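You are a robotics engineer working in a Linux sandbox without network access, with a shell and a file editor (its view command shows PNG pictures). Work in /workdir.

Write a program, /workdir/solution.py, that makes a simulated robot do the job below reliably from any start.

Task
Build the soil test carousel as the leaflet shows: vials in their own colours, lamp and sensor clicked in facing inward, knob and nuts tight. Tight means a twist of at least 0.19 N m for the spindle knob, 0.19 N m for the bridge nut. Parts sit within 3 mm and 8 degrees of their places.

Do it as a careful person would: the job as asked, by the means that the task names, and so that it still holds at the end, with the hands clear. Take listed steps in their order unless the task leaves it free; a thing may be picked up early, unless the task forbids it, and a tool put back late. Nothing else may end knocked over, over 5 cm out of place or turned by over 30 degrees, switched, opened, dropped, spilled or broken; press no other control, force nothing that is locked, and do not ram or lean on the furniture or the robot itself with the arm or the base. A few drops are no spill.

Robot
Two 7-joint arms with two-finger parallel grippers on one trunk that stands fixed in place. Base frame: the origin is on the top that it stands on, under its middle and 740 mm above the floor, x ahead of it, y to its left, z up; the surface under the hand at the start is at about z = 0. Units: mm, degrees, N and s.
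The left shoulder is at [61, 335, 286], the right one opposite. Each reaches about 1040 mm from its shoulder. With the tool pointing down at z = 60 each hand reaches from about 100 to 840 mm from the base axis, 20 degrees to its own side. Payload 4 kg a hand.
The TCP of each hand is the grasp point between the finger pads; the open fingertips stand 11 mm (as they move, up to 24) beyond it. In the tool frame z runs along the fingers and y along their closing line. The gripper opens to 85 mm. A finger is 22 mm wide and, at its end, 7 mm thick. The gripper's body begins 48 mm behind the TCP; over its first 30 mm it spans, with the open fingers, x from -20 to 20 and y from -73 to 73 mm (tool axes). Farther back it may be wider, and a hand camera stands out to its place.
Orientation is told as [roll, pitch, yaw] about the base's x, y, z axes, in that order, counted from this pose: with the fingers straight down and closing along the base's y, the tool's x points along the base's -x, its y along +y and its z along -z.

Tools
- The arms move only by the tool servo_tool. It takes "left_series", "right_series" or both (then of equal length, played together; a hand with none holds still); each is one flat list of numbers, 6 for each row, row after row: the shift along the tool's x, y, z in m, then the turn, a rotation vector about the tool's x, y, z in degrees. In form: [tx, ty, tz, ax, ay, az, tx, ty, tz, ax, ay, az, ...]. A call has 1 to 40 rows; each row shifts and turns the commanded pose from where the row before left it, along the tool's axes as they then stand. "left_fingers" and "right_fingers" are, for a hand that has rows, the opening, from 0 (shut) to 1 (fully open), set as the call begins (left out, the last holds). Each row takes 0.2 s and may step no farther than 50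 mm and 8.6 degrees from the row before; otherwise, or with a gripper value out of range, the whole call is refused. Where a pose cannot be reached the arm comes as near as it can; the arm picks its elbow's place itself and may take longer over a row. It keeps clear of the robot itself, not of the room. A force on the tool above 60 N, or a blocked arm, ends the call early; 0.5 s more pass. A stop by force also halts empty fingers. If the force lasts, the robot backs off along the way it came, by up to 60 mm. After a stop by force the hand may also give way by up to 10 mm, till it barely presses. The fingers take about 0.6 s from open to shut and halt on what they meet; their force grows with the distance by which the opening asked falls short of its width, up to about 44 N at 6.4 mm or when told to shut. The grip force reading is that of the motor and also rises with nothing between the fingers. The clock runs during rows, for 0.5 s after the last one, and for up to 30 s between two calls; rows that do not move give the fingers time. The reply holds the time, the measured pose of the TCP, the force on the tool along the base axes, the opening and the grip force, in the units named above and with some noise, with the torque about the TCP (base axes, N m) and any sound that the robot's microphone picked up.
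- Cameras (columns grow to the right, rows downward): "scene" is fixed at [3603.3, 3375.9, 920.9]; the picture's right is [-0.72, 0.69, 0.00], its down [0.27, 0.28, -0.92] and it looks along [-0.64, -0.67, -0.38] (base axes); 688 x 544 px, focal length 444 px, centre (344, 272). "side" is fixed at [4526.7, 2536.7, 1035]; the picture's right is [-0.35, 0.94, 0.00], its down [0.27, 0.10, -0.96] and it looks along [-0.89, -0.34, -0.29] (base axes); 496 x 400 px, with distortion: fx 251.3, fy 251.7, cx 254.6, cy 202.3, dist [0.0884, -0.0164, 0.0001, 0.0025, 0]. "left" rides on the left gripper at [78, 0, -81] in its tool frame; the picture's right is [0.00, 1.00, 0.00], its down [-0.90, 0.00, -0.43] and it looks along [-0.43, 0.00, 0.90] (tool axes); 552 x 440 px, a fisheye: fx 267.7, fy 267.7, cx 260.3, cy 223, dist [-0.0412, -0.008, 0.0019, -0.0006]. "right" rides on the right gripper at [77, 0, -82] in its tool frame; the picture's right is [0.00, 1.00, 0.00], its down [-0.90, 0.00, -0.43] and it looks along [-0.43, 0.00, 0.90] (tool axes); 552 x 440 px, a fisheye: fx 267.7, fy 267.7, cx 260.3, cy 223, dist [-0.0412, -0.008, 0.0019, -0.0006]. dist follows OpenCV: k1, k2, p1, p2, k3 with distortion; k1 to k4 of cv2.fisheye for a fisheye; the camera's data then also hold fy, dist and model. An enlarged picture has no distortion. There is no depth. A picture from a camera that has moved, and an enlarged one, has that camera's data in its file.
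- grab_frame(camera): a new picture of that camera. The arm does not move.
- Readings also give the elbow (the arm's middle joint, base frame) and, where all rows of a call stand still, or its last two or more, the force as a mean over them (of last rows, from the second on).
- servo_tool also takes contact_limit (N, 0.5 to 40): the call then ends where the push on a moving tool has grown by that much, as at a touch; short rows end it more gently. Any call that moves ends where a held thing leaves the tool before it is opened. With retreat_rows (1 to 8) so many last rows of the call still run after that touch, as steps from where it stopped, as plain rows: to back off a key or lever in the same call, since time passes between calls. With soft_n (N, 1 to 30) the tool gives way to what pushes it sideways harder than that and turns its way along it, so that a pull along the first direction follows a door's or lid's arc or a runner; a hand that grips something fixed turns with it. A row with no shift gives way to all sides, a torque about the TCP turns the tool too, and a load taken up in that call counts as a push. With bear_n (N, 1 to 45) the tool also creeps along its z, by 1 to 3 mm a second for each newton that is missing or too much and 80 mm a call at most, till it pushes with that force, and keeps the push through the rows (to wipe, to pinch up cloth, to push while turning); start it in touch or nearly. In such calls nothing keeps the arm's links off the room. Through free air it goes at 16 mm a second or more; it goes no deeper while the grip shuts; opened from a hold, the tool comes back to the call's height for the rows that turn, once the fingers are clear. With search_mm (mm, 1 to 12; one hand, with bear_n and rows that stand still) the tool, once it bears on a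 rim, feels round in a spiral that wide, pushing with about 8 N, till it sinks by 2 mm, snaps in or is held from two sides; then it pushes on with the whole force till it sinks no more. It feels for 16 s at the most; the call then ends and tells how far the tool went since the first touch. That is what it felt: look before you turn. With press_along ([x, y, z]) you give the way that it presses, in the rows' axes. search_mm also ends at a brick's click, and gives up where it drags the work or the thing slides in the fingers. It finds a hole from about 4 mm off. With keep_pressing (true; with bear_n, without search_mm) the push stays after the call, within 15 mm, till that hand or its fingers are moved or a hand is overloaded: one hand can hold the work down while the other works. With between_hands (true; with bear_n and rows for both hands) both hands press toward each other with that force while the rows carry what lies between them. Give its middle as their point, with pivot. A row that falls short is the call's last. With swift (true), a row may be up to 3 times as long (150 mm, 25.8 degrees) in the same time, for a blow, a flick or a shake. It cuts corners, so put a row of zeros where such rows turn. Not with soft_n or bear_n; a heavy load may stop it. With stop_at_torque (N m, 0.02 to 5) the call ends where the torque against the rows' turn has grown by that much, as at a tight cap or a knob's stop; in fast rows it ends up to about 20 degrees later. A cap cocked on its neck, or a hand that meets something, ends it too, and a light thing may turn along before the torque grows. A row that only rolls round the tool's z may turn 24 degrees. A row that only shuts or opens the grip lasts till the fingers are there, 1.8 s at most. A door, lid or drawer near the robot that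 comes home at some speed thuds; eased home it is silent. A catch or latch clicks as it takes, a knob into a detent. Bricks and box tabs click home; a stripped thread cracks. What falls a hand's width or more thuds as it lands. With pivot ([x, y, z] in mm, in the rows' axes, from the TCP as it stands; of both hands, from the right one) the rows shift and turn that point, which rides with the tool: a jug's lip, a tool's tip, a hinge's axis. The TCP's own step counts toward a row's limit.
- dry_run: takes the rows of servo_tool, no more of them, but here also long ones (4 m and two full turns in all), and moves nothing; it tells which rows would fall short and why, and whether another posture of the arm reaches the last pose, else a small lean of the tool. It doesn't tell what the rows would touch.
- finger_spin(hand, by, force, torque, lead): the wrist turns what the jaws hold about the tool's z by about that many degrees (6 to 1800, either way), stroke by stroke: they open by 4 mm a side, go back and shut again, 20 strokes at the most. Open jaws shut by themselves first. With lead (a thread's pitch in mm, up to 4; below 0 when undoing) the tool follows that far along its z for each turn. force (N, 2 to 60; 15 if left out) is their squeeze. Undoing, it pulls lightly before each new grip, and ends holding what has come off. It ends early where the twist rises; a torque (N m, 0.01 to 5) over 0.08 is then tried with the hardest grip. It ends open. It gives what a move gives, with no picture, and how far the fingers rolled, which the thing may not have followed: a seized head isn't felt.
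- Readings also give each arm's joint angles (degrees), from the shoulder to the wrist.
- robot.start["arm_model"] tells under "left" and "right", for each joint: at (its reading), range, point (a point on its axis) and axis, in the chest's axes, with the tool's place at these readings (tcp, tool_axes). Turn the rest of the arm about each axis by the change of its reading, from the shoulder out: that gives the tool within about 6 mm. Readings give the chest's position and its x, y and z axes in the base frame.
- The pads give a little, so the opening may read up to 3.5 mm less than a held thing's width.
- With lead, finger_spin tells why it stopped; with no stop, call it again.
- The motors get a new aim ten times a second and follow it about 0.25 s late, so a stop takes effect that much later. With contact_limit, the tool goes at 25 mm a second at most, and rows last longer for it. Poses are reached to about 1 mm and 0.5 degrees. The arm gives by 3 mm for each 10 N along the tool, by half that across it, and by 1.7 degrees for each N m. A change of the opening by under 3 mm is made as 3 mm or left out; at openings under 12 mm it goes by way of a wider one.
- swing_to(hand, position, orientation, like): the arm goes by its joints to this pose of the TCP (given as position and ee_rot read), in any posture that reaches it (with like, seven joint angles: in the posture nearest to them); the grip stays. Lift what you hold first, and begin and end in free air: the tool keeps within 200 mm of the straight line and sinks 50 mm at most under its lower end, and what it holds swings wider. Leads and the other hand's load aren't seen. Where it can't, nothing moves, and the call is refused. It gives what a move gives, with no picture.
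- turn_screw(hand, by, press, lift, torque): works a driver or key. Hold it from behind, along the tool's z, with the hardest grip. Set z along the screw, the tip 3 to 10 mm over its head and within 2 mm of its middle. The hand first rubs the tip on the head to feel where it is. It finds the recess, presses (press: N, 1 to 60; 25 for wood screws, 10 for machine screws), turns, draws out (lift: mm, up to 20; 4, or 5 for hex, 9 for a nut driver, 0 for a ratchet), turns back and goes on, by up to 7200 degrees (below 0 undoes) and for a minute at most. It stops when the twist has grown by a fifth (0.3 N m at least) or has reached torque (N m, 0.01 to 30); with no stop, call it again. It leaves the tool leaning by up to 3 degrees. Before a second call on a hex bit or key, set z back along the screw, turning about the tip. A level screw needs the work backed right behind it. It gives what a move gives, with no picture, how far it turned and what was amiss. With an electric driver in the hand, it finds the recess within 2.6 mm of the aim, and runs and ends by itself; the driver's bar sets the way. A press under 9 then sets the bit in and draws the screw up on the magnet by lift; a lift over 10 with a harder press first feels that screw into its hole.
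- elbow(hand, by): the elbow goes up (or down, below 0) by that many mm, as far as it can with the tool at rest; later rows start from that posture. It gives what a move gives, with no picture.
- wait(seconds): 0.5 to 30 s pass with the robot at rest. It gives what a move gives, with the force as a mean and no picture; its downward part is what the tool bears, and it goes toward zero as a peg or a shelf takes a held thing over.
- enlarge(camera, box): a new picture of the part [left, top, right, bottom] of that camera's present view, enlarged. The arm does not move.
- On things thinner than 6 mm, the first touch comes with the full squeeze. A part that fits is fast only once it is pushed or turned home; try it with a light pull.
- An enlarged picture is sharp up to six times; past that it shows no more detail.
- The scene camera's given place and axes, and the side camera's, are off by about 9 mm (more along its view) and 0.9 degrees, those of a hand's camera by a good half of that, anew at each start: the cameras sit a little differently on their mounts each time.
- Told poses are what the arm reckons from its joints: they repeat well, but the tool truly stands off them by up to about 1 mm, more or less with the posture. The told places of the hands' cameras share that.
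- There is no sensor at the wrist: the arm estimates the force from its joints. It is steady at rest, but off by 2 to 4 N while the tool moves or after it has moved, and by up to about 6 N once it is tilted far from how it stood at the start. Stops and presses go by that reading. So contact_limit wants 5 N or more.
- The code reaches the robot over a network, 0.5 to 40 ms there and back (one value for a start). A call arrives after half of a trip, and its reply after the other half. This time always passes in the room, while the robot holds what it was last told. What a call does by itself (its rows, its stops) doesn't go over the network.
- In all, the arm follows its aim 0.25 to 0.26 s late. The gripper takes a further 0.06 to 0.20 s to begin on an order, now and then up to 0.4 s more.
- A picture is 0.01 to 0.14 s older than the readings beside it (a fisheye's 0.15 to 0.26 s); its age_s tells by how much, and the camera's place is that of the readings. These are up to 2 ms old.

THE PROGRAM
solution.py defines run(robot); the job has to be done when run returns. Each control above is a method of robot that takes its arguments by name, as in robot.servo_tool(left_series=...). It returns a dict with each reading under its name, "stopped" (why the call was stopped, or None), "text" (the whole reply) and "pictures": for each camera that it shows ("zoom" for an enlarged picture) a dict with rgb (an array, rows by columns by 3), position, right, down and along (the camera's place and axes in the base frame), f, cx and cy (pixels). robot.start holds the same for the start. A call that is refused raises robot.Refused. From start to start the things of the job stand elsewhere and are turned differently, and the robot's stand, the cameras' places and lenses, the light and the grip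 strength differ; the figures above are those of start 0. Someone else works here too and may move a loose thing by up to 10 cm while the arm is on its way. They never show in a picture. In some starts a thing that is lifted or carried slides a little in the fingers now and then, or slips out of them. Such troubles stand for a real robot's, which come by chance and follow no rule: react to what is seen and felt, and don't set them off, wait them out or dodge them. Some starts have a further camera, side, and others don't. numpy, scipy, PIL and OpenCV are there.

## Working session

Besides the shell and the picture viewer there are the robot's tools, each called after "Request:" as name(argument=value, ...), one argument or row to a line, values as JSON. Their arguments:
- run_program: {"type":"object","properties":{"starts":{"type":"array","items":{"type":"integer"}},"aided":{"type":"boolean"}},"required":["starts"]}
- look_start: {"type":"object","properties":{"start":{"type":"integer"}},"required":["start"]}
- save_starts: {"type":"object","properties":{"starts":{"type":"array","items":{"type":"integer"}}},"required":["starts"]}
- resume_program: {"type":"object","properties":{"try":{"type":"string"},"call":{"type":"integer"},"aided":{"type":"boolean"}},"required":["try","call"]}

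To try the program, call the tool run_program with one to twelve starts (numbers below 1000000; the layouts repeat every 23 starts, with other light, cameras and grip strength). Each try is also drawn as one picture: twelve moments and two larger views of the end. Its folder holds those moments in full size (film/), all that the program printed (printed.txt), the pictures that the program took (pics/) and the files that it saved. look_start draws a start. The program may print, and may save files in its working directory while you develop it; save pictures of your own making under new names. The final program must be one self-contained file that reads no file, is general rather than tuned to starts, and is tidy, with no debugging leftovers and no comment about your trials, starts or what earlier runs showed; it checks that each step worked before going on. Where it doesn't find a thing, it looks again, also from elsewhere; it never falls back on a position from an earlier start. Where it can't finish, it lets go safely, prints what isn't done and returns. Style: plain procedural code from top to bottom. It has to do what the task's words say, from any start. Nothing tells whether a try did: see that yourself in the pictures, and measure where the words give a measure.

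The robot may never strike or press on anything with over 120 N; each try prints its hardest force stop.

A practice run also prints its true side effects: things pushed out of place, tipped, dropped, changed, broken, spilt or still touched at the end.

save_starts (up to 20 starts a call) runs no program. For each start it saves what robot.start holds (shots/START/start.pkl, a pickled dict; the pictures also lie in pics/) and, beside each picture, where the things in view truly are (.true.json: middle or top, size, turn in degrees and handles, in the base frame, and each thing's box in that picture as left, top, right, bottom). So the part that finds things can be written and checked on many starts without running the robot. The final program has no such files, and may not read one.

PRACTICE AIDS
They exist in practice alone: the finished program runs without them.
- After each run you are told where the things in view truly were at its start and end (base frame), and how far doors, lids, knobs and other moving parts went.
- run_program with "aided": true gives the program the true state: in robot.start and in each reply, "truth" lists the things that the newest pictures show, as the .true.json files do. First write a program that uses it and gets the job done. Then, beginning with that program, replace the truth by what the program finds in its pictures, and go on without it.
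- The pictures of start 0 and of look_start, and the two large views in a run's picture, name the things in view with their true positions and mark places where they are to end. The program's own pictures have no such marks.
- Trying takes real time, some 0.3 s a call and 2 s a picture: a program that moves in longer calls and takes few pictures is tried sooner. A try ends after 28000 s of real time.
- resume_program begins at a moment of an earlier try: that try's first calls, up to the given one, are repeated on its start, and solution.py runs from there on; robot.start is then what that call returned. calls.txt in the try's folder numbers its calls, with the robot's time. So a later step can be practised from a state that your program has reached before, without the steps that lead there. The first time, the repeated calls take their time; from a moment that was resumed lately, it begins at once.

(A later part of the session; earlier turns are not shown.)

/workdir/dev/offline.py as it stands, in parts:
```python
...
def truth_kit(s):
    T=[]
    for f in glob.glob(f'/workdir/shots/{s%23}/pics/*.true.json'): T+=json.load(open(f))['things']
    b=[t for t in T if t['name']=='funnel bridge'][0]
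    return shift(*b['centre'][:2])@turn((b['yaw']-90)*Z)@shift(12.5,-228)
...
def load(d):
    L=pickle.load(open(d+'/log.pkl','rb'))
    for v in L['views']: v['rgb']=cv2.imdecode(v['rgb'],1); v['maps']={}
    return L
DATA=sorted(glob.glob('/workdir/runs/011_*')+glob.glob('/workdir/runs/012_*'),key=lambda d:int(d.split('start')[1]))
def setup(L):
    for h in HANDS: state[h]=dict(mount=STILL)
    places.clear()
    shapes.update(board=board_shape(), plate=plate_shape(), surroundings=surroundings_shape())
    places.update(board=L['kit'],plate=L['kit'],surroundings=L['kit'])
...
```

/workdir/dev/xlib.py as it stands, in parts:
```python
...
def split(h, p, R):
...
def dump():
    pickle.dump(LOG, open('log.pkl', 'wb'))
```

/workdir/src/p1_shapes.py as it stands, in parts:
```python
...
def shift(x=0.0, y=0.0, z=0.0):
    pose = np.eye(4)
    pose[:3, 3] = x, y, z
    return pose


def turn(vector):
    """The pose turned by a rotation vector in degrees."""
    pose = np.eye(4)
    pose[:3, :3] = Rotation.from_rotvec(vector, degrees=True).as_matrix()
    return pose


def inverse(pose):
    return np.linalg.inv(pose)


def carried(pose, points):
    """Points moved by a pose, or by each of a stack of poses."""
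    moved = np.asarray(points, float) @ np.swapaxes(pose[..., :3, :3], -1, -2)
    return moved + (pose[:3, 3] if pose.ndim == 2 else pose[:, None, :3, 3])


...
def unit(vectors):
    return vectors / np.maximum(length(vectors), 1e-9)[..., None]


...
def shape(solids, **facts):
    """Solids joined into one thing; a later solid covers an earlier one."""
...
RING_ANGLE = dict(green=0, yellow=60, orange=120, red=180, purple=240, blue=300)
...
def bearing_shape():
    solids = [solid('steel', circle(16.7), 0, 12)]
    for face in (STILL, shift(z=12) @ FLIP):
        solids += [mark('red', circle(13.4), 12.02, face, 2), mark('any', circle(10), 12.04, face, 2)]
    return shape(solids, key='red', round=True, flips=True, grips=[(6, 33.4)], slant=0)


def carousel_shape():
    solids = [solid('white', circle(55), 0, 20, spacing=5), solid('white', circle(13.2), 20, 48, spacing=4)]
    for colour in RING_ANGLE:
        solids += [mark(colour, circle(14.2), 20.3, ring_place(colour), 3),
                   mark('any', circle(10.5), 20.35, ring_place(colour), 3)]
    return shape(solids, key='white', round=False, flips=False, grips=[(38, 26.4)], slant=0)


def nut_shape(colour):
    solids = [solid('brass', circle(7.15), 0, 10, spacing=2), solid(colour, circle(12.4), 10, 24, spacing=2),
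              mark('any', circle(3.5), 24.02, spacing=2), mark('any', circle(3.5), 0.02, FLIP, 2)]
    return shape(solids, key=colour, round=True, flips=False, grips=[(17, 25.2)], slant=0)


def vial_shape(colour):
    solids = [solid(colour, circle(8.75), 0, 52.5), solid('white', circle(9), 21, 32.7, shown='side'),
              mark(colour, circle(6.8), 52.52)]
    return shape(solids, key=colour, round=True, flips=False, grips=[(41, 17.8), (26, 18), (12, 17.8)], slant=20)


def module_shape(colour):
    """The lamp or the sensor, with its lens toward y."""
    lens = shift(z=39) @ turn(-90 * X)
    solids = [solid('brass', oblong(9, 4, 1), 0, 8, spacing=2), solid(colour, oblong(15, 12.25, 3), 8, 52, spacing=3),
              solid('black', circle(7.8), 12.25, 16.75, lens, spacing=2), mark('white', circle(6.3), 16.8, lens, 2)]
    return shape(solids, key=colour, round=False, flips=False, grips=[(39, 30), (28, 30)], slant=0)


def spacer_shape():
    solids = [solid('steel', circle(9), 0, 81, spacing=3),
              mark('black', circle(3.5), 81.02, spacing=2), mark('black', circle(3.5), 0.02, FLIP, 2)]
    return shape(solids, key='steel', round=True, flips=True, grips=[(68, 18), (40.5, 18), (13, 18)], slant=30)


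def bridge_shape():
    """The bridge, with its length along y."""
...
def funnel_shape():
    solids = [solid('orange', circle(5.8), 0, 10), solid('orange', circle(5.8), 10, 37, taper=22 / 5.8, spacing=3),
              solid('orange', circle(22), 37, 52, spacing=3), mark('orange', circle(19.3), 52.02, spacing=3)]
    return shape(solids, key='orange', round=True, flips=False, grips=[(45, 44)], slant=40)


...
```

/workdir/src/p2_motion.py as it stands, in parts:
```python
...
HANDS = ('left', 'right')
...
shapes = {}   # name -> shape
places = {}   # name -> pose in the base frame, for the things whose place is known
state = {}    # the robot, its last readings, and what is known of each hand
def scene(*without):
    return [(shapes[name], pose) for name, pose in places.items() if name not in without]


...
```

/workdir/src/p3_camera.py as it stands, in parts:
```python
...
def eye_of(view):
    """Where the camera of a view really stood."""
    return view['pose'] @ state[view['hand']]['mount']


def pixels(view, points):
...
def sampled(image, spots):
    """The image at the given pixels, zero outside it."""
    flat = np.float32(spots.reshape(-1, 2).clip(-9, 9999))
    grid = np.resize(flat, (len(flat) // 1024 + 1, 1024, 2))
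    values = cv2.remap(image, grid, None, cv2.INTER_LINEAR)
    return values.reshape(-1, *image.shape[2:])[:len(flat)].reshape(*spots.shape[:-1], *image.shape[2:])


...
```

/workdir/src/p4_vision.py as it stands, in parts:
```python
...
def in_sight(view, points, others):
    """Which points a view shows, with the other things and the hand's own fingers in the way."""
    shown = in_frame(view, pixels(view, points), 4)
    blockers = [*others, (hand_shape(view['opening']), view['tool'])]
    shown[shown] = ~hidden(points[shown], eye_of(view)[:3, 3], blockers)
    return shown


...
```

```bash
cd /workdir && cat src/p3_camera.py src/p4_vision.py && cat dev/offline.py dev/t2.py dev/x8.py
```

```text
# ---------------------------------------------------------------- pictures

def camera_pose(picture):
    pose = shift(*picture['position'])
    pose[:3, :3] = Rotation.from_matrix(np.array([picture['right'], picture['down'], picture['along']]).T).as_matrix()
    return pose


def eye_of(view):
    """Where the camera of a view really stood."""
    return view['pose'] @ state[view['hand']]['mount']


def pixels(view, points):
    local = carried(inverse(eye_of(view)), points)
    if 'dist' in view:
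        radius = np.maximum(length(local[..., :2]), 1e-9)
        angle = np.arctan2(radius, local[..., 2])
        scale = angle * np.polyval([*view['dist'][::-1], 1], angle ** 2) / radius
    else:
        scale = 1 / np.maximum(local[..., 2], 1e-3)
    return local[..., :2] * (view['f'] * scale)[..., None] + [view['cx'], view['cy']]


def sampled(image, spots):
    """The image at the given pixels, zero outside it."""
    flat = np.float32(spots.reshape(-1, 2).clip(-9, 9999))
    grid = np.resize(flat, (len(flat) // 1024 + 1, 1024, 2))
    values = cv2.remap(image, grid, None, cv2.INTER_LINEAR)
    return values.reshape(-1, *image.shape[2:])[:len(flat)].reshape(*spots.shape[:-1], *image.shape[2:])


def in_frame(view, spots, margin=2):
    height, width = view['rgb'].shape[:2]
    return ((spots > margin) & (spots < [width - 1 - margin, height - 1 - margin])).all(-1)


def view_of(hand, picture):
    view = {key: picture[key] for key in ('rgb', 'f', 'cx', 'cy')}
    if picture.get('model') == 'fisheye':
        view['dist'] = picture['dist']
    view.update(hand=hand, pose=camera_pose(picture), tool=told(hand), maps={},
                opening=min(OPEN, max(0, round(float(reading(hand, 'width'))))))
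    return view


def snap(hand, centre, half):
    """An enlarged picture of the space within half of the centre."""
    lens = state[hand]['lens']
    whole = dict(lens, pose=told(hand) @ inverse(lens['tool']) @ lens['pose'])
    eye = eye_of(whole)
    middle = pixels(whole, centre)
    radius = max(46, lens['f'] * math.atan2(half, length(centre - eye[:3, 3])))
    size = lens['rgb'].shape[1::-1]
    middle = middle.clip(40, np.array(size) - 40)
    box = [*np.maximum(middle - radius, 0), *np.minimum(middle + radius, size)]
    reply = state['robot'].enlarge(camera=hand, box=[int(round(value)) for value in box])
    return view_of(hand, reply['pictures']['zoom'])


def viewpoints(hand, centre, distance):
    """Tool poses from which the camera sees the centre clear of the fingers, and their costs."""
    home = unit((SHOULDER[hand] - centre)[:2])
    leans = [(0, 0), *(22 * turn(k * 45 * Z)[:2, 0] for k in range(8)), 35 * home, 50 * home]
    poses = np.array([tool_pose(centre, heading, lean) @ shift(-35, 0, 81 - distance)
                      for lean in leans for heading in range(0, 360, 30)])
    form = hand_shape(OPEN)
    points = np.vstack([form['fingers'][::8], form['body'][::8]])
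    free = sunk(carried(poses, points), height_maps()[2]) < -15
    return poses, np.where(free, strain(hand, poses), np.inf)


def look(hands, centre, half, distance, earlier=(), wish=None):
    """A picture of a place, from a side unlike those of the earlier views; None out of reach."""
    choices = []
    for hand in hands:
        poses, costs = viewpoints(hand, centre, distance)
        for pose, cost in zip(poses[np.isfinite(costs)], costs[np.isfinite(costs)]):
            eye = carried(pose, [78, 0, -81])
            cost += 1.5 * state[hand]['parked'] + apart(pose, state[hand]['aim'])[1] / 400
            for view in earlier:
                cost += 3 * max(0, 1 - angle_between(eye - centre, view['pose'][:3, 3] - centre) / 45) ** 2
                cost += max(0, 1 - angle_between(pose[:3, 0], view['tool'][:3, 0]) / 120) * (view['hand'] == hand)
            choices.append((cost + (wish(eye) if wish else 0), len(choices), hand, pose))
    for _, _, hand, pose in sorted(choices)[:6]:
        if travel(hand, pose, OPEN):
            return snap(hand, centre, half)
    return None


# ---------------------------------------------------------------- finding the kit

def kit_guess(views):
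    """The kit's pose from wide pictures, by the blue mat on the green table, and how well it matches."""
    cell, reach = 6, 1300
    axis = np.arange(-reach, reach + 1, cell)
    ground = np.stack([*np.meshgrid(axis, axis, indexing='ij'), np.full((len(axis),) * 2, MAT_TOP)], -1)
    signs, seen = np.zeros((*ground.shape[:2], 2), np.float32), np.zeros(ground.shape[:2], np.float32)
    for view in views:
        spots = pixels(view, ground)
        rgb = sampled(np.float32(view['rgb']), spots)
        red, green, blue = np.moveaxis(np.log(rgb + 8), -1, 0)
        way = unit(ground - view['pose'][:3, 3])
        good = (rgb.max(-1) > 60) & (rgb[..., 0] < 250) & (way[..., 2] < -0.4) & in_frame(view, spots)
        mat = ((blue - red - 0.04) / 0.08).clip(-1, 1) * (green - blue < 0.1) - (green - blue >= 0.1)
        wood = ((red - blue - 0.3) / 0.15).clip(0, 1)
        signs += np.stack([mat, wood], -1) * good[..., None]
        seen += good
    signs /= np.maximum(seen, 1)[..., None]

    x, y = np.meshgrid(*[np.arange(-450, 451, cell)] * 2, indexing='ij')
    def inside(a, b, middle_x, middle_y=0):
        return (np.abs(x - middle_x) < a) & (np.abs(y - middle_y) < b)
    racks = sum(inside(19, 19, a, b) for a in (67.5, 127.5) for b in (150, 205, 260))
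    mat = 2.0 * inside(155, 352, 12.5) - inside(195, 392, 12.5) - 2 * inside(75, 97.5, -4) - 2 * racks
    pattern = np.float32(np.stack([mat, 4 * racks], -1))
    best = (-np.inf, None)
    for angle in range(0, 360, 3):
        spin = cv2.getRotationMatrix2D((75, 75), angle, 1)
        match = cv2.matchTemplate(signs, cv2.warpAffine(pattern, spin, x.shape), cv2.TM_CCORR)
        _, score, _, (column, row) = cv2.minMaxLoc(match)
        if score > best[0]:
            best = (score, shift(axis[row + 75], axis[column + 75]) @ turn(angle * Z))
    return best[1], best[0] / np.abs(mat).sum()


# ---------------------------------------------------------------- colours

def chance(view, colour):
    """For each pixel, how likely it shows that colour."""
    if colour not in view['maps']:
        h, s, v = np.moveaxis(cv2.cvtColor(np.float32(view['rgb']) / 255, cv2.COLOR_RGB2HSV), -1, 0)
        ref = np.median(v)
        def band(x, a, b, w): return ((x - a) / w + .5).clip(0, 1) * ((b - x) / w + .5).clip(0, 1)
        view['maps'][colour] = np.float32(dict(
            mat=lambda: band(h, 175, 230, 10) * band(s, .1, .6, .08), wood=lambda: band(h, 22, 62, 8) * band(s, .2, .7, .1),
            black=lambda: band(s, -1, .3, .1) * band(v / ref, -1, .65, .2), white=lambda: band(s, -1, .22, .1) * band(v / ref, 1, 9, .2),
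            steel=lambda: band(s, -1, .15, .08)).get(colour, lambda: 0 * h)())
    return view['maps'][colour]


def tones(view):
    """The picture as brightness and two colour differences."""
    if 'tones' not in view['maps']:
        mix = np.float32([[0.3, 0.3, 0.3], [0.8, -0.8, 0], [0.4, 0.4, -0.8]])
        view['maps']['tones'] = cv2.transform(cv2.GaussianBlur(np.float32(view['rgb']), (0, 0), 0.8), mix)
    return view['maps']['tones']


# ---------------------------------------------------------------- measuring by edges

def in_sight(view, points, others):
    """Which points a view shows, with the other things and the hand's own fingers in the way."""
    shown = in_frame(view, pixels(view, points), 4)
    blockers = [*others, (hand_shape(view['opening']), view['tool'])]
    shown[shown] = ~hidden(points[shown], eye_of(view)[:3, 3], blockers)
    return shown


def visible_edges(view, form, pose, others):
    """The edges that a view shows: points and outward ways in the thing's frame, and the colour inside."""
    point, run, first, second, into_first, into_second = form['edges'].transpose(1, 0, 2)
    sight = unit(carried(inverse(pose), eye_of(view)[:3, 3]) - point)
    a, b = (first * sight).sum(1), (second * sight).sum(1)
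    border = (a > 0) != (b > 0)
    crease = (np.minimum(a, b) > 0.2) & ((first * second).sum(1) < 0.5)
    grazed = border & ~(first.any(1) & second.any(1)) & (np.maximum(a, b) < 0.25)
    keep = np.flatnonzero((border | crease) & ~grazed & (length(np.cross(run, sight)) > 0.3))
    keep = keep[in_sight(view, carried(pose, point[keep]), [(form, pose), *others])]
    across = unit(np.cross(run, sight))
    across *= -np.sign((across * np.where((a > 0)[:, None], into_first, into_second)).sum(1))[:, None]
    return point[keep], across[keep], np.where(border, form['edge_colour'], 'any')[keep]


def edge_misses(view, pose, edges, reach):
    """For each edge point: where it is, its outward way, how far out the picture has the edge, and a weight."""
    points, across, colours = carried(pose, edges[0]), edges[1] @ pose[:3, :3].T, edges[2]
    eye = eye_of(view)
    grain = float(np.median((points - eye[:3, 3]) @ eye[:3, 2])) / view['f']
    reach = max(reach, 2.5 * grain)
    step = max(0.7 * grain, reach / 14)
    count = math.ceil(reach / step) + 3
    offsets = np.arange(-count, count + 1) * step
    spots = pixels(view, points[:, None] + offsets[:, None] * across[:, None])
    profile = sampled(tones(view), spots)
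    slope = length(profile[:, 2:] - profile[:, :-2]) * (in_frame(view, spots[:, 2:]) & in_frame(view, spots[:, :-2]))
    left, middle, right = slope[:, 1:-3], slope[:, 2:-2], slope[:, 3:-1]
    fitting = np.zeros_like(middle)
    for colour in set(colours) - {'any'}:
        likely = sampled(chance(view, colour), spots[colours == colour])
        inner, outer = likely[:, :-6] + likely[:, 1:-5], likely[:, 6:] + likely[:, 5:-1]
        fitting[colours == colour] = ((inner - outer) / 2).clip(0)
    strength = middle ** 2 / (middle ** 2 + 7 ** 2) * (middle >= left) * (middle > right)
    merit = strength * (0.3 + fitting) * (1 + 0.15 * np.log1p(middle)) * np.exp(-(offsets[3:-3] / reach) ** 2)
    pick = np.arange(len(points)), merit.argmax(1)
    bend = np.minimum(left[pick] - 2 * middle[pick] + right[pick], -1e-6)
    miss = offsets[3:-3][pick[1]] + step * (0.5 * (left[pick] - right[pick]) / bend).clip(-1, 1)
    return points, across, miss, strength[pick] * (0.4 + 0.6 * fitting[pick]), grain


def robust_step(rows, misses, weights, scales, slack, drift):
    """The step that best explains the misses, with the whole drift from the first guess held near slack."""
    step = np.zeros(len(slack))
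    for _ in range(4):
        trust = weights / (1 + ((misses - rows @ step) / scales) ** 2) ** 2
        step = np.linalg.solve(rows.T @ (rows * trust[:, None]) + np.diag(slack ** -2.0),
                               rows.T @ (trust * misses) - drift / slack ** 2)
    return step


def edge_rows(view, pose, edges, reach, pivot):
    """One view's part of a fit: how a step of the thing about the pivot moves each edge, and the misses."""
    points, across, miss, weight, grain = edge_misses(view, pose, edges, reach)
    weight = weight * min(1, 100 / len(points)) / (0.2 ** 2 + (0.5 * grain) ** 2)
    scale = np.full(len(points), max(0.5 * reach, 1.2 * grain))
    return np.c_[across, np.cross(points - pivot, across)], miss, weight, scale


def fitted(form, pose, views, others, reaches=(6, 4, 2.5, 1.5, 1, 0.7), slack=(8, 8, 8, 25, 25, 25), axes=STILL):
    """The pose at which the thing's edges lie on those in the views; slack is along and about the axes."""
    slack, frame = np.r_[slack[:3], np.radians(slack[3:])], np.kron(np.eye(2), axes[:3, :3])
    drift = np.zeros(6)
    for turn_number, reach in enumerate(reaches):
        if turn_number % 2 == 0:
            edges = [visible_edges(view, form, pose, others) for view in views]
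        pivot = carried(pose, form['centre'])
        parts = [edge_rows(view, pose, seen, reach, pivot) for view, seen in zip(views, edges) if len(seen[0])]
        if not parts:
            break
        rows, misses, weights, scales = (np.concatenate(column) for column in zip(*parts))
        step = robust_step(rows @ frame, misses, weights, scales, slack, drift)
        drift += step
        pose = nudged(pose, frame @ step, pivot)
    return pose


def calibrate(views):
    """Finds the board, the plate and how each camera sits on its mount, all together."""
    names = ('board', 'plate')
    slack = np.r_[[30, 30, 0.01, 1e-5, 1e-5, 0.1] * 2, [5, 5, 10, 0.015, 0.015, 0.015] * 2]
    drift = np.zeros(len(slack))
    for turn_number, reach in enumerate((24, 18, 14, 10, 7, 5, 3, 2, 1.5, 1, 0.8, 0.8)):
        if turn_number % 4 == 0:
            edges = {(i, name): visible_edges(view, shapes[name], places[name], scene(name))
                     for i, view in enumerate(views) for name in names}
        parts = []
        for (i, name), seen in edges.items():
            if len(seen[0]):
                view, pivot = views[i], places[name][:3, 3]
                moves, *rest = edge_rows(view, places[name], seen, reach, pivot)
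                eye = eye_of(view)
                swings = moves[:, 3:] + np.cross(pivot - eye[:3, 3], moves[:, :3])
                rows = np.zeros((len(moves), 4, 6))
                rows[:, names.index(name)] = moves
                rows[:, 2 + HANDS.index(view['hand'])] = -np.c_[moves[:, :3] @ eye[:3, :3], swings @ eye[:3, :3]]
                parts.append((rows.reshape(len(moves), -1), *rest))
        step = robust_step(*(np.concatenate(column) for column in zip(*parts)), slack, drift)
        drift += step
        for name, move in zip(names, step.reshape(4, 6)):
            places[name] = nudged(places[name], move, places[name][:3, 3])
        for hand, move in zip(HANDS, step.reshape(4, 6)[2:]):
            state[hand]['mount'] = state[hand]['mount'] @ nudged(STILL, move, np.zeros(3))
    places['surroundings'] = places['board']
import sys, pickle, glob, json, time, os
for f in sorted(glob.glob('/workdir/src/p*.py')): exec(compile(open(f).read(), f, 'exec'))
def truth_kit(s):
    T=[]
    for f in glob.glob(f'/workdir/shots/{s%23}/pics/*.true.json'): T+=json.load(open(f))['things']
    b=[t for t in T if t['name']=='funnel bridge'][0]
    return shift(*b['centre'][:2])@turn((b['yaw']-90)*Z)@shift(12.5,-228)
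def sheet(ims,out='/workdir/pics/m.png',width=2200):
    rows=[[]]
    for i in ims:
        if sum(k.shape[1] for k in rows[-1])+i.shape[1]>width: rows.append([])
        rows[-1].append(i)
    W=np.zeros((sum(max(k.shape[0] for k in r) for r in rows),width,3),np.uint8);y=0
    for r in rows:
        x=0
        for k in r: W[y:y+k.shape[0],x:x+k.shape[1]]=k;x+=k.shape[1]
        y+=max(k.shape[0] for k in r)
    cv2.imwrite(out,W[...,::-1])
def load(d):
    L=pickle.load(open(d+'/log.pkl','rb'))
    for v in L['views']: v['rgb']=cv2.imdecode(v['rgb'],1); v['maps']={}
    return L
DATA=sorted(glob.glob('/workdir/runs/011_*')+glob.glob('/workdir/runs/012_*'),key=lambda d:int(d.split('start')[1]))
def setup(L):
    for h in HANDS: state[h]=dict(mount=STILL)
    places.clear()
    shapes.update(board=board_shape(), plate=plate_shape(), surroundings=surroundings_shape())
    places.update(board=L['kit'],plate=L['kit'],surroundings=L['kit'])
def overlay(view,things,scale=1.0,others=None,crop=None):
    im=cv2.resize(view['rgb'],None,fx=scale,fy=scale,interpolation=cv2.INTER_CUBIC if scale>1 else cv2.INTER_AREA)
    for form,pose in things:
        e=visible_edges(view,form,pose,[t for t in things if t[0] is not form] if others is None else others)
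        for u in pixels(view,carried(pose,e[0])): cv2.circle(im,tuple(np.round(((u+.5)*scale-.5)*16).astype(int)),14,(255,0,255),-1,cv2.LINE_AA,4)
    return im
def brief(p): return np.r_[p[:3,3],turn_of(p)].round(2)
np.set_printoptions(suppress=True,linewidth=200)
exec(open('/workdir/dev/offline.py').read())
C={}
for d in DATA:
    s=int(d.split('start')[1]); L=load(d); setup(L)
    V=[v for v in L['views'] if v['tag'] in('plate','survey')]
    t=time.time(); calibrate(V); K=inverse(truth_kit(s))
    print(s,round(time.time()-t,1),brief(K@places['board'])[[0,1,5]],brief(K@places['plate'])[[0,1,5]],brief(state['left']['mount']).round(1),brief(state['right']['mount']).round(1))
    C[d]=(dict(places),{h:state[h]['mount'] for h in HANDS})
    if s==int(sys.argv[1]): sheet([overlay(v,scene(),1.3) for v in V[:8:2]+V[-2:]])
pickle.dump(C,open('dev/cal.pkl','wb'))

import pickle
def run(robot):
    state.update(robot=robot, reply=robot.start)
    for hand in HANDS:
        state[hand] = dict(mount=STILL, aim=told(hand), parked=False)
        state[hand]['lens'] = view_of(hand, robot.start['pictures'][hand])
    shapes.update(board=board_shape(), plate=plate_shape(), surroundings=surroundings_shape())
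    kit, match = kit_guess([state[hand]['lens'] for hand in HANDS])
    places.update(board=kit, plate=kit, surroundings=kit)
    log = dict(kit=kit, views=[], truth=list(robot.start['truth']))
    dry = robot.dry_run
    def dry_run(**kw):
        rep = dry(**kw)
        if 'fall short' in rep['text']: print('DRY', rep['text'][:200], file=open('dry.txt', 'a'))
        return rep
    more = []
    def enlarge(**kw):
        rep = robot.enlarge(**kw)
        more.extend(rep['truth'])
        return rep
    state['robot'] = type('R', (), dict(dry_run=staticmethod(dry_run), servo_tool=staticmethod(robot.servo_tool), enlarge=staticmethod(enlarge)))
    def keep(view, tag):
        if view is None:
            print('none', tag); return []
        if state['reply']['stopped'] or 'out of reach' in state['reply']['text']: print(tag, state['reply']['text'][-200:])
        log['views'].append(dict(view, rgb=cv2.imencode('.png', view['rgb'])[1], tag=tag))
        return [view]
    def nearer(p): return min(HANDS, key=lambda h: length(p - SHOULDER[h]))
    for hand in HANDS:
        seen = []
        for k in range(4):
            seen += keep(look([hand], carried(kit, [0, 0, 26]), 120, 240, seen), 'plate')
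        for y in (-360, -180, 0, 180, 360):
            c = carried(kit, [35, y, 20])
            if nearer(c) == hand:
                seen = []
                for k in range(2):
                    seen += keep(look([hand], c, 215, 340, seen), 'survey')
    T = {}
    for t in robot.start['truth'] + robot.grab_frame(camera='scene')['truth'] + more:
        T[t['name'] + ('' if t['name'] not in ('long spacer', 'bridge nut') else str(int(carried(inverse(kit), t['centre'])[1] > 0)))] = t
    log['truth'] = T
    for name, t in sorted(T.items(), key=lambda kv: kv[1]['centre'][1]):
        c = np.array(t['centre']); seen = []
        if name == 'payload base': continue
        for k in range(2):
            seen += keep(look([nearer(c)], c, max(t['size']) / 2 + 22, 205, seen), name)
    pickle.dump(log, open('log.pkl', 'wb'))
    import time
    print(len(T), state['reply']['time_s'], round(time.process_time()))
```

View /workdir/pics/m.png

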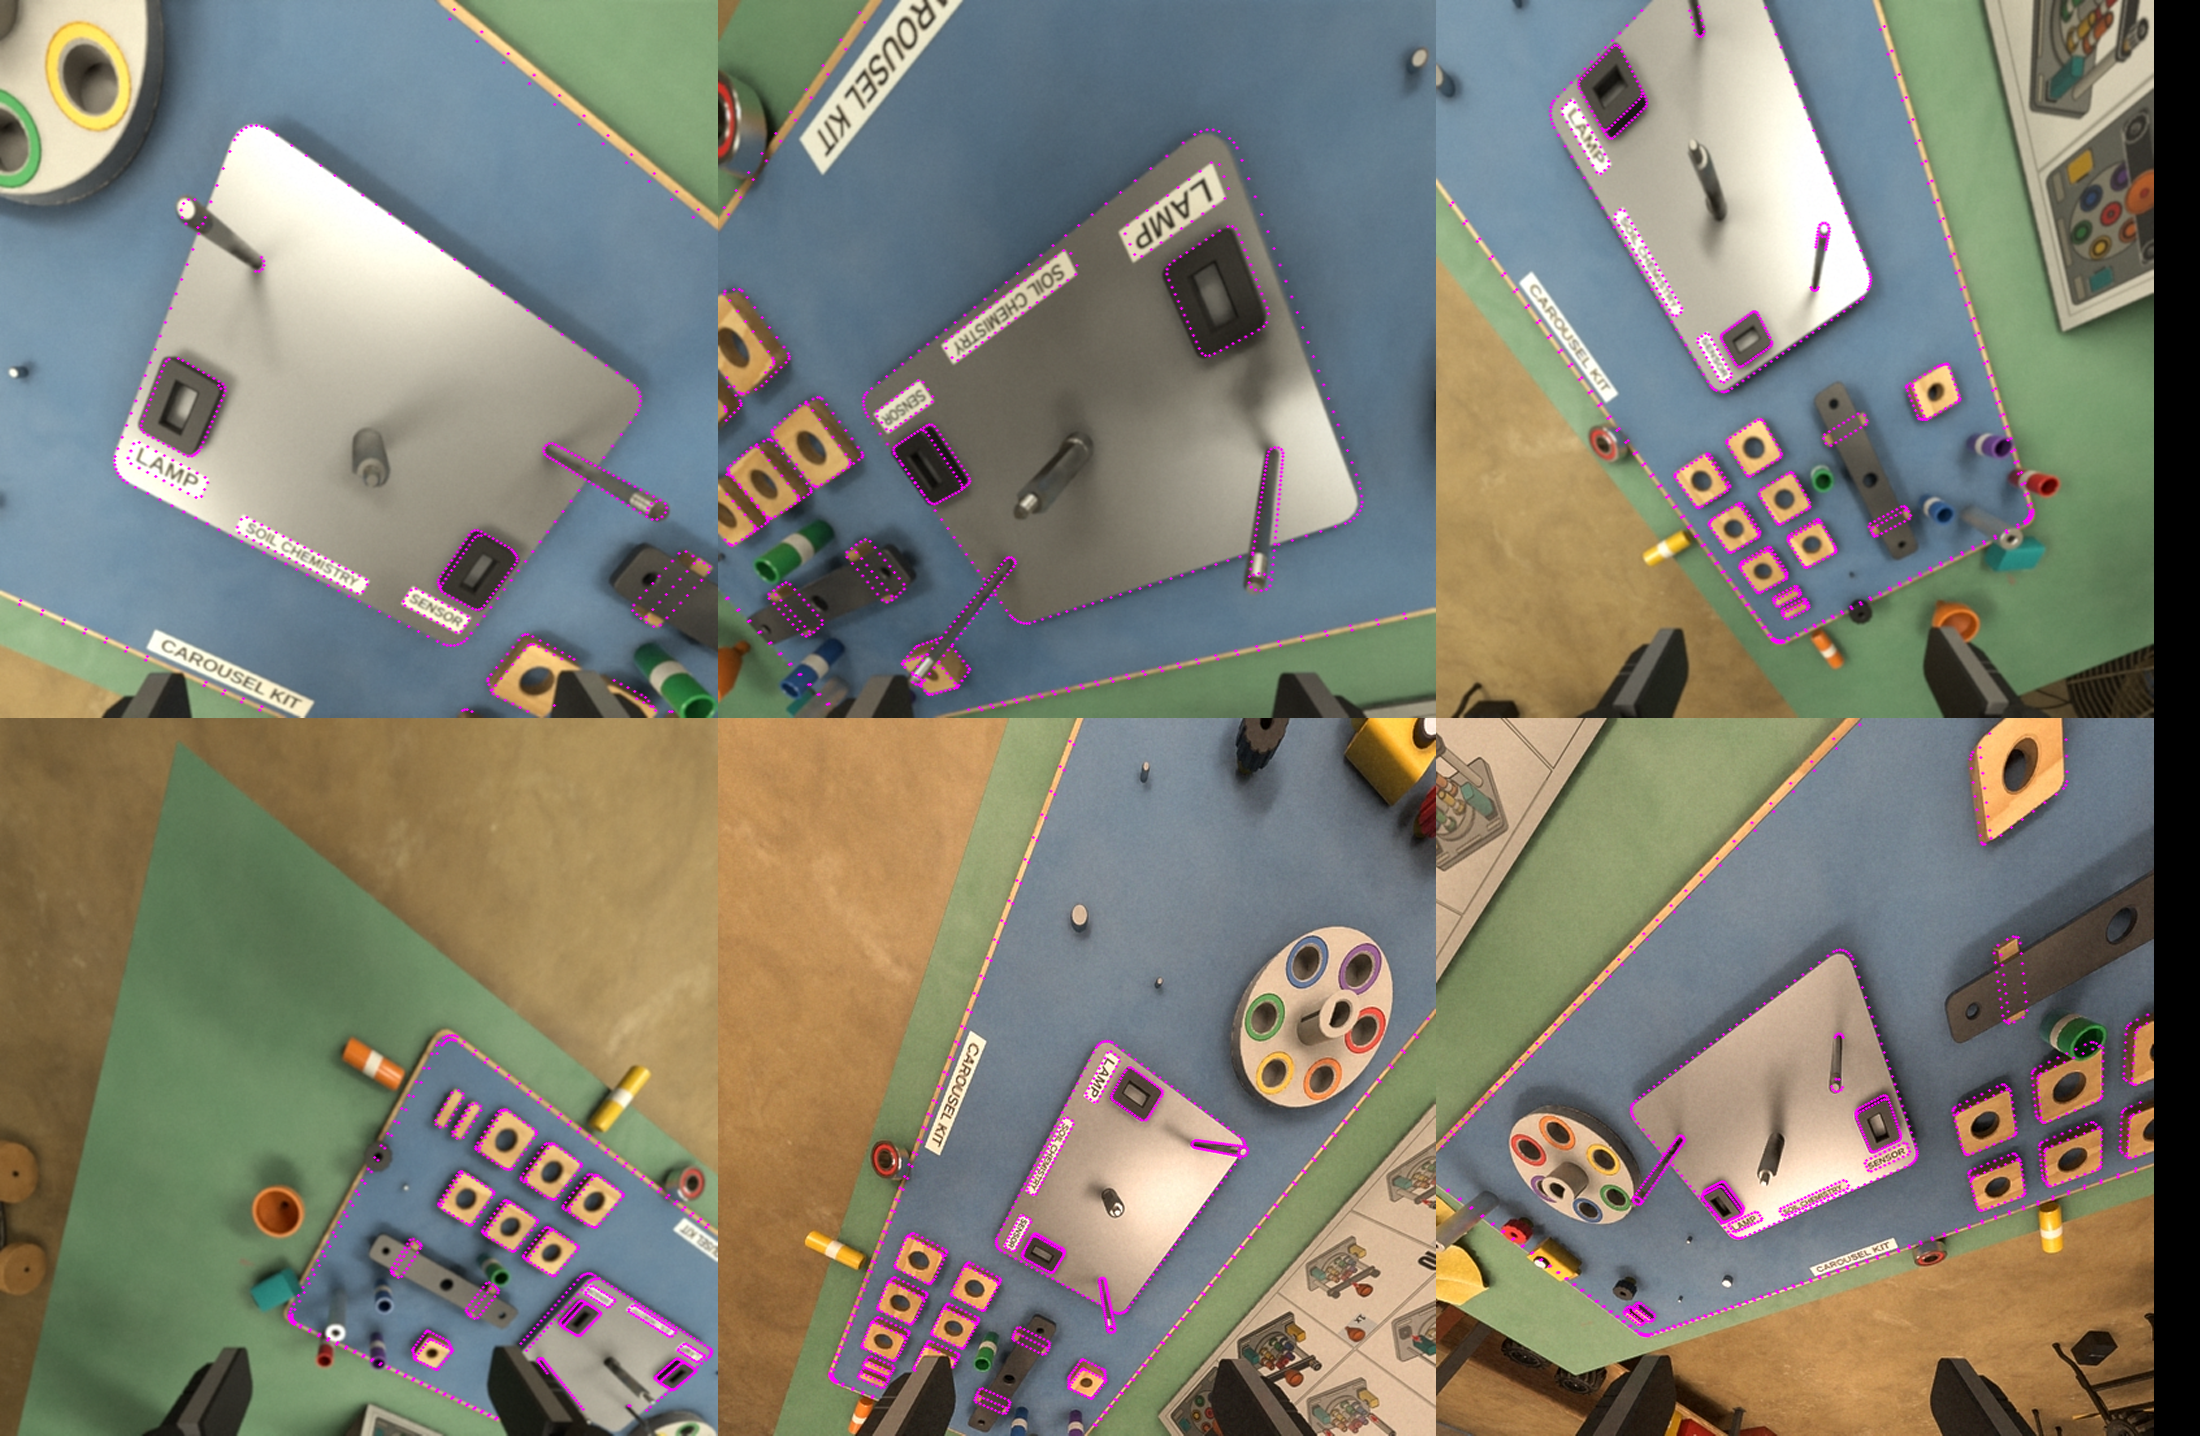

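```bash
cd /workdir && python -c "
exec(open('dev/offline.py').read())
L=load(DATA[5]); print(DATA[5])
for k,t in L['truth'].items(): print(k,{a:b for a,b in t.items() if a not in('name','box')})
print([(v['tag'],v['hand'],v['rgb'].shape[:2],round(v['f'])) for v in L['views']][:24])
"
```

```text
/workdir/runs/012_start5
spindle bearing {'centre': [674.0, 27.0, 12.0], 'size': [33.0, 33.0, 12.0], 'yaw': 168.0, 'tilt': 22, 'foot_top_z': [-1.0, 25.0]}
vial carousel {'centre': [425.0, -235.0, 35.0], 'size': [110.0, 110.0, 48.0], 'yaw': 115.0, 'tilt': 0, 'foot_top_z': [11.0, 59.0]}
red vial {'centre': [348.0, 252.0, 37.0], 'size': [18.0, 18.0, 52.0], 'yaw': -37.0, 'tilt': 0, 'foot_top_z': [11.0, 63.0]}
orange vial {'centre': [607.0, 343.0, 9.0], 'size': [18.0, 18.0, 52.0], 'yaw': -178.0, 'tilt': 89, 'foot_top_z': [-2.0, 20.0]}
yellow vial {'centre': [693.0, 139.0, 9.0], 'size': [18.0, 18.0, 52.0], 'yaw': -91.0, 'tilt': 89, 'foot_top_z': [-4.0, 22.0]}
green vial {'centre': [513.0, 151.0, 37.0], 'size': [18.0, 18.0, 52.0], 'yaw': -117.0, 'tilt': 0, 'foot_top_z': [11.0, 63.0]}
blue vial {'centre': [434.0, 231.0, 37.0], 'size': [18.0, 18.0, 52.0], 'yaw': 99.0, 'tilt': 0, 'foot_top_z': [11.0, 63.0]}
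purple vial {'centre': [373.0, 201.0, 37.0], 'size': [18.0, 18.0, 52.0], 'yaw': 136.0, 'tilt': 0, 'foot_top_z': [11.0, 63.0]}
long spacer0 {'centre': [400.0, -365.0, 52.0], 'size': [18.0, 18.0, 81.0], 'yaw': 90.0, 'tilt': 0, 'foot_top_z': [11.0, 92.0]}
long spacer1 {'centre': [400.0, 265.0, 52.0], 'size': [18.0, 18.0, 81.0], 'yaw': 90.0, 'tilt': 0, 'foot_top_z': [11.0, 92.0]}
funnel bridge {'centre': [475.0, 178.0, 29.0], 'size': [176.0, 28.0, 8.0], 'yaw': 90.0, 'tilt': 0, 'foot_top_z': [25.0, 33.0]}
feed funnel {'centre': [462.0, 359.0, 26.0], 'size': [44.0, 44.0, 52.0], 'yaw': -23.0, 'tilt': 0, 'foot_top_z': [0.0, 52.0]}
spindle knob {'centre': [438.0, -360.0, 23.0], 'size': [25.0, 25.0, 24.0], 'yaw': -168.0, 'tilt': 0, 'foot_top_z': [11.0, 35.0]}
test lamp {'centre': [490.0, -366.0, 26.0], 'size': [29.0, 30.0, 52.0], 'yaw': 3.0, 'tilt': 90, 'foot_top_z': [11.0, 40.0]}
colour sensor {'centre': [372.0, 329.0, 15.0], 'size': [29.0, 30.0, 52.0], 'yaw': 90.0, 'tilt': 81, 'foot_top_z': [-7.0, 37.0]}
bridge nut0 {'centre': [558.0, -321.0, 23.0], 'size': [25.0, 25.0, 24.0], 'yaw': 48.0, 'tilt': 0, 'foot_top_z': [11.0, 35.0]}
[('plate', 'left', (552, 552), 418), ('plate', 'left', (552, 552), 416), ('plate', 'left', (552, 552), 416), ('plate', 'left', (552, 552), 418), ('survey', 'left', (552, 552), 276), ('survey', 'left', (552, 552), 276), ('survey', 'left', (552, 552), 276), ('survey', 'left', (552, 552), 276), ('plate', 'right', (552, 552), 419), ('plate', 'right', (552, 552), 422), ('plate', 'right', (552, 552), 418), ('plate', 'right', (552, 552), 419), ('survey', 'right', (552, 552), 277), ('survey', 'right', (552, 552), 277), ('survey', 'right', (552, 552), 277), ('survey', 'right', (552, 552), 279), ('survey', 'right', (552, 552), 279), ('survey', 'right', (552, 552),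 277), ('test lamp', 'right', (552, 552), 1092), ('test lamp', 'right', (552, 552), 1095), ('long spacer0', 'right', (552, 552), 822), ('long spacer0', 'right', (552, 552), 820), ('spindle knob', 'right', (552, 552), 1455), ('spindle knob', 'right', (552, 552), 1459)]
```

```bash
cd /workdir && cat > dev/t3.py <<'EOF'
exec(open('/workdir/dev/offline.py').read())
C=pickle.load(open('dev/cal.pkl','rb'))
for d in DATA:
    s=int(d.split('start')[1]); L=load(d); setup(L)
    places.update(C[d][0])
    for h in HANDS: state[h]['mount']=C[d][1][h]
    f=shapes['board']; P=carried(places['board'],np.array([[x,y,11.1] for x in range(-130,160,6) for y in range(-340,340,6)]))
    for h in HANDS:
        out=[]
        for v in L['views']:
            if v['hand']!=h: continue
            ok=in_sight(v,P,scene())
            if ok.sum()<60: continue
            c=sampled(np.float32(v['rgb']),pixels(v,P[ok])); c=c[c[:,2]>c[:,0]]
            if len(c)>40: out.append(np.median(c,0))
        out=np.array(out); print(s,h,len(out),np.median(out,0).round(),'G:',np.percentile(out[:,1],[0,25,75,100]).round(), 'r/b', np.percentile(out[:,0]/out[:,2],[0,50,100]).round(2))
EOF
python dev/t3.py
```

```text
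0 left 42 [101. 121. 136.] G: [ 85. 108. 129. 143.] r/b [0.72 0.74 0.77]
0 right 4 [ 91. 115. 136.] G: [110. 110. 121. 125.] r/b [0.66 0.68 0.68]
1 left 18 [ 91. 112. 126.] G: [ 95. 105. 128. 151.] r/b [0.67 0.73 0.75]
1 right 24 [100. 119. 133.] G: [ 94. 111. 122. 139.] r/b [0.72 0.75 0.77]
2 left 42 [ 93. 114. 133.] G: [ 93. 104. 123. 140.] r/b [0.69 0.71 0.73]
2 right 4 [116. 141. 160.] G: [128. 136. 145. 152.] r/b [0.71 0.72 0.73]
3 left 27 [ 92. 111. 125.] G: [ 87. 106. 121. 135.] r/b [0.68 0.74 0.76]
3 right 14 [ 97. 118. 138.] G: [103. 114. 122. 126.] r/b [0.7  0.71 0.72]
4 left 26 [ 86. 102. 117.] G: [ 81.  93. 110. 123.] r/b [0.69 0.74 0.76]
4 right 18 [100. 123. 142.] G: [115. 118. 128. 134.] r/b [0.69 0.71 0.72]
5 left 20 [ 91. 110. 126.] G: [ 86. 101. 126. 143.] r/b [0.71 0.72 0.75]
5 right 20 [111. 122. 132.] G: [ 97. 116. 126. 137.] r/b [0.83 0.85 0.88]
7 left 17 [ 94. 115. 136.] G: [ 84. 103. 125. 153.] r/b [0.69 0.7  0.75]
7 right 22 [ 97. 118. 138.] G: [ 90. 113. 123. 141.] r/b [0.67 0.69 0.71]
8 left 24 [ 95. 119. 141.] G: [ 90. 109. 129. 142.] r/b [0.67 0.68 0.72]
8 right 16 [100. 120. 140.] G: [105. 117. 131. 138.] r/b [0.7  0.72 0.73]
10 left 32 [100. 124. 142.] G: [ 84. 116. 133. 145.] r/b [0.68 0.71 0.75]
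10 right 4 [134. 156. 171.] G: [141. 150. 159. 163.] r/b [0.77 0.79 0.79]
12 left 24 [ 94. 110. 127.] G: [ 86. 101. 118. 146.] r/b [0.71 0.73 0.76]
12 right 20 [ 99. 120. 138.] G: [110. 113. 128. 139.] r/b [0.71 0.72 0.74]
13 left 35 [103. 122. 143.] G: [ 97. 108. 128. 148.] r/b [0.64 0.73 0.75]
13 right 4 [109. 128. 144.] G: [116. 123. 135. 145.] r/b [0.74 0.75 0.76]
14 left 18 [163. 204. 238.] G: [173. 181. 235. 253.] r/b [0.62 0.68 0.84]
14 right 28 [ 92. 115. 134.] G: [ 84. 112. 118. 129.] r/b [0.67 0.68 0.7 ]
19 left 22 [ 80.  97. 113.] G: [ 65.  88. 107. 121.] r/b [0.7  0.72 0.75]
19 right 20 [111. 133. 151.] G: [101. 130. 136. 149.] r/b [0.71 0.73 0.74]
20 left 42 [106. 130. 148.] G: [100. 116. 138. 153.] r/b [0.65 0.72 0.75]
20 right 4 [113. 136. 152.] G: [122. 132. 137. 139.] r/b [0.73 0.74 0.75]
```

```bash
cd /workdir && cat >> dev/offline.py <<'EOF'
NAMES={'spindle bearing':'bearing','vial carousel':'carousel','spindle knob':'knob','test lamp':'lamp','colour sensor':'sensor','long spacer0':'spacer 1','long spacer1':'spacer 2','funnel bridge':'bridge','feed funnel':'funnel','bridge nut0':'nut 1','bridge nut1':'nut 2',**{c+' vial':c+' vial' for c in RING_ANGLE}}
def part_shapes():
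    shapes.update({'bearing':bearing_shape(),'carousel':carousel_shape(),'knob':nut_shape('red'),'lamp':module_shape('yellow'),'sensor':module_shape('teal'),'bridge':bridge_shape(),'funnel':funnel_shape()})
    shapes.update({c+' vial':vial_shape(c) for c in RING_ANGLE})
    for k in '12': shapes['nut '+k]=nut_shape('black'); shapes['spacer '+k]=spacer_shape()
def calibrated(d):
    C=pickle.load(open('/workdir/dev/cal.pkl','rb')); L=load(d); setup(L); places.update(C[d][0]); part_shapes()
    for h in HANDS: state[h]['mount']=C[d][1][h]
    return L
EOF
cat > dev/t4.py <<'EOF'
exec(open('/workdir/dev/offline.py').read())
S={}
for d in DATA:
    s=int(d.split('start')[1]); L=calibrated(d)
    corr=places['board']@inverse(truth_kit(s))
    for n,t in L['truth'].items():
        if n not in NAMES: continue
        f=shapes[NAMES[n]]
        yaw=t['yaw']-90
        if t['tilt']==0: places[NAMES[n]]=corr@shift(*t['centre'])@turn(yaw*Z)@shift(*-f['centre'])
    for v in L['views']:
        for n,p in places.items():
            if n=='surroundings': continue
            if n not in('board','plate') and NAMES.get(v['tag'])!=n: continue
            if n in('board','plate') and v['tag'] not in('plate','survey'): continue
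            f=shapes[n]; P=carried(p,f['skin'][:,0]); N=f['skin'][:,1]@p[:3,:3].T
            ok=((unit(eye_of(v)[:3,3]-P)*N).sum(1)>0.35)
            ok[ok]=in_sight(v,P[ok],scene('surroundings'))
            c=sampled(cv2.GaussianBlur(np.float32(v['rgb']),(0,0),1),pixels(v,P[ok]))
            for col in set(f['skin_colour'][ok]):
                k=c[f['skin_colour'][ok]==col]
                if len(k)>150: k=k[np.random.choice(len(k),150)]
                S.setdefault((col, n.split()[-1] if 'vial' in n else n.split()[0]),[]).append(np.c_[k,np.full(len(k),s),np.full(len(k),v['hand']=='left')])
        if v['tag']=='survey':
            P=carried(places['board'],np.array([[x,y,0] for x in range(-100,200,15) for y in (-390,390,420,450)]))
            ok=in_sight(v,P,scene()); k=sampled(np.float32(v['rgb']),pixels(v,P[ok]))
            S.setdefault(('table','table'),[]).append(np.c_[k,np.full(len(k),s),np.full(len(k),v['hand']=='left')])
S={k:np.vstack(v) for k,v in S.items()}
pickle.dump(S,open('dev/col.pkl','wb'))
for k in sorted(S):
    a=S[k]; a=a[~((a[:,3]==14)&(a[:,4]==1))]
    hsv=cv2.cvtColor(np.float32(a[None,:,:3])/255,cv2.COLOR_RGB2HSV)[0]
    h=hsv[:,0]; 
    if k[0]=='red': h=(h+180)%360-180
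    print(k,len(a),'h',np.percentile(h,[10,50,90]).round(),'s',np.percentile(hsv[:,1],[10,50,90]).round(2),'v',np.percentile(hsv[:,2],[10,50,90]).round(2))
EOF
python dev/t4.py; python -c "import matplotlib; print(matplotlib.__version__)"; python -c "import sklearn"; python -c "import torch"
```

```text
(np.str_('any'), 'bearing') 800 h [  8.  44. 209.] s [0.12 0.26 0.63] v [0.15 0.33 0.76]
(np.str_('any'), 'bridge') 936 h [ 29.  72. 211.] s [0.07 0.19 0.3 ] v [0.05 0.15 0.31]
(np.str_('any'), 'carousel') 3319 h [30. 38. 45.] s [0.17 0.21 0.33] v [0.27 0.42 0.69]
(np.str_('any'), 'knob') 140 h [ 3.  4. 18.] s [0.7  0.88 0.98] v [0.12 0.3  0.7 ]
(np.str_('any'), 'nut') 110 h [23. 31. 39.] s [0.2  0.56 0.83] v [0.03 0.08 0.16]
(np.str_('black'), 'bridge') 3900 h [31. 38. 45.] s [0.11 0.17 0.21] v [0.19 0.3  0.47]
(np.str_('black'), 'nut') 1602 h [ 29.  38. 207.] s [0.14 0.17 0.31] v [0.13 0.28 0.42]
(np.str_('black'), 'plate') 31842 h [31. 38. 45.] s [0.12 0.18 0.26] v [0.13 0.25 0.44]
(np.str_('black'), 'spacer') 270 h [30. 37. 42.] s [0.19 0.28 0.6 ] v [0.08 0.21 0.56]
(np.str_('blue'), 'carousel') 438 h [209. 215. 218.] s [0.12 0.41 0.52] v [0.5  0.64 0.74]
(np.str_('blue'), 'vial') 1178 h [180. 213. 219.] s [0.31 0.58 0.86] v [0.13 0.28 0.51]
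(np.str_('brass'), 'knob') 6 h [ 47. 149. 288.] s [0.08 0.3  0.61] v [0.18 0.27 0.29]
(np.str_('brass'), 'nut') 8 h [ 65. 108. 190.] s [0.16 0.33 0.59] v [0.04 0.13 0.26]
(np.str_('green'), 'carousel') 437 h [ 87. 119. 125.] s [0.25 0.43 0.52] v [0.52 0.63 0.73]
(np.str_('green'), 'vial') 1033 h [116. 128. 164.] s [0.38 0.57 0.87] v [0.1  0.28 0.49]
(np.str_('mat'), 'board') 36856 h [204. 207. 210.] s [0.17 0.27 0.31] v [0.41 0.56 0.65]
(np.str_('orange'), 'carousel') 429 h [23. 25. 28.] s [0.49 0.67 0.76] v [0.74 0.91 1.  ]
(np.str_('orange'), 'funnel') 2031 h [17. 22. 25.] s [0.66 0.89 0.99] v [0.3  0.49 0.83]
(np.str_('orange'), 'vial') 929 h [13. 23. 31.] s [0.38 0.8  0.96] v [0.23 0.45 0.8 ]
(np.str_('purple'), 'carousel') 445 h [279. 285. 310.] s [0.16 0.34 0.41] v [0.49 0.62 0.73]
(np.str_('purple'), 'vial') 1181 h [227. 278. 294.] s [0.28 0.43 0.73] v [0.12 0.3  0.5 ]
(np.str_('red'), 'bearing') 620 h [ 3.  4. 14.] s [0.44 0.71 0.81] v [0.4  0.77 0.96]
(np.str_('red'), 'carousel') 426 h [ 4.  6. 11.] s [0.45 0.65 0.74] v [0.7  0.84 0.96]
(np.str_('red'), 'knob') 2013 h [-0.  4.  6.] s [0.59 0.72 0.8 ] v [0.39 0.85 0.97]
(np.str_('red'), 'vial') 1254 h [-11.   2.  13.] s [0.41 0.77 0.97] v [0.19 0.38 0.69]
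(np.str_('steel'), 'bearing') 718 h [ 29.  39. 207.] s [0.08 0.26 0.43] v [0.28 0.43 0.78]
(np.str_('steel'), 'board') 3082 h [ 39. 203. 209.] s [0.03 0.15 0.29] v [0.3  0.43 0.81]
(np.str_('steel'), 'plate') 33799 h [33. 40. 59.] s [0.07 0.13 0.2 ] v [0.32 0.58 0.91]
(np.str_('steel'), 'spacer') 2312 h [ 37. 187. 207.] s [0.04 0.15 0.25] v [0.33 0.43 0.89]
('table', 'table') 4505 h [ 60. 102. 112.] s [0.22 0.27 0.3 ] v [0.4  0.54 0.68]
(np.str_('white'), 'carousel') 4200 h [ 29.  39. 113.] s [0.15 0.2  0.48] v [0.38 0.73 0.92]
(np.str_('white'), 'plate') 9731 h [38. 46. 55.] s [0.06 0.12 0.19] v [0.65 0.82 0.96]
(np.str_('white'), 'vial') 1108 h [29. 39. 87.] s [0.16 0.24 0.44] v [0.33 0.51 0.71]
(np.str_('wood'), 'board') 36889 h [ 33. 206. 209.] s [0.19 0.28 0.51] v [0.39 0.57 0.78]
(np.str_('yellow'), 'carousel') 437 h [40. 44. 48.] s [0.46 0.66 0.77] v [0.77 0.93 1.  ]
(np.str_('yellow'), 'vial') 841 h [35. 41. 52.] s [0.35 0.82 0.99] v [0.25 0.45 0.84]Traceback (most recent call last):
  File "<string>", line 1, in <module>
    import matplotlib; print(matplotlib.__version__)
    ^^^^^^^^^^^^^^^^^
ModuleNotFoundError: No module named 'matplotlib'
Traceback (most recent call last):
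  File "<string>", line 1, in <module>
    import sklearn
ModuleNotFoundError: No module named 'sklearn'
Traceback (most recent call last):
  File "<string>", line 1, in <module>
    import torch
ModuleNotFoundError: No module named 'torch'
```

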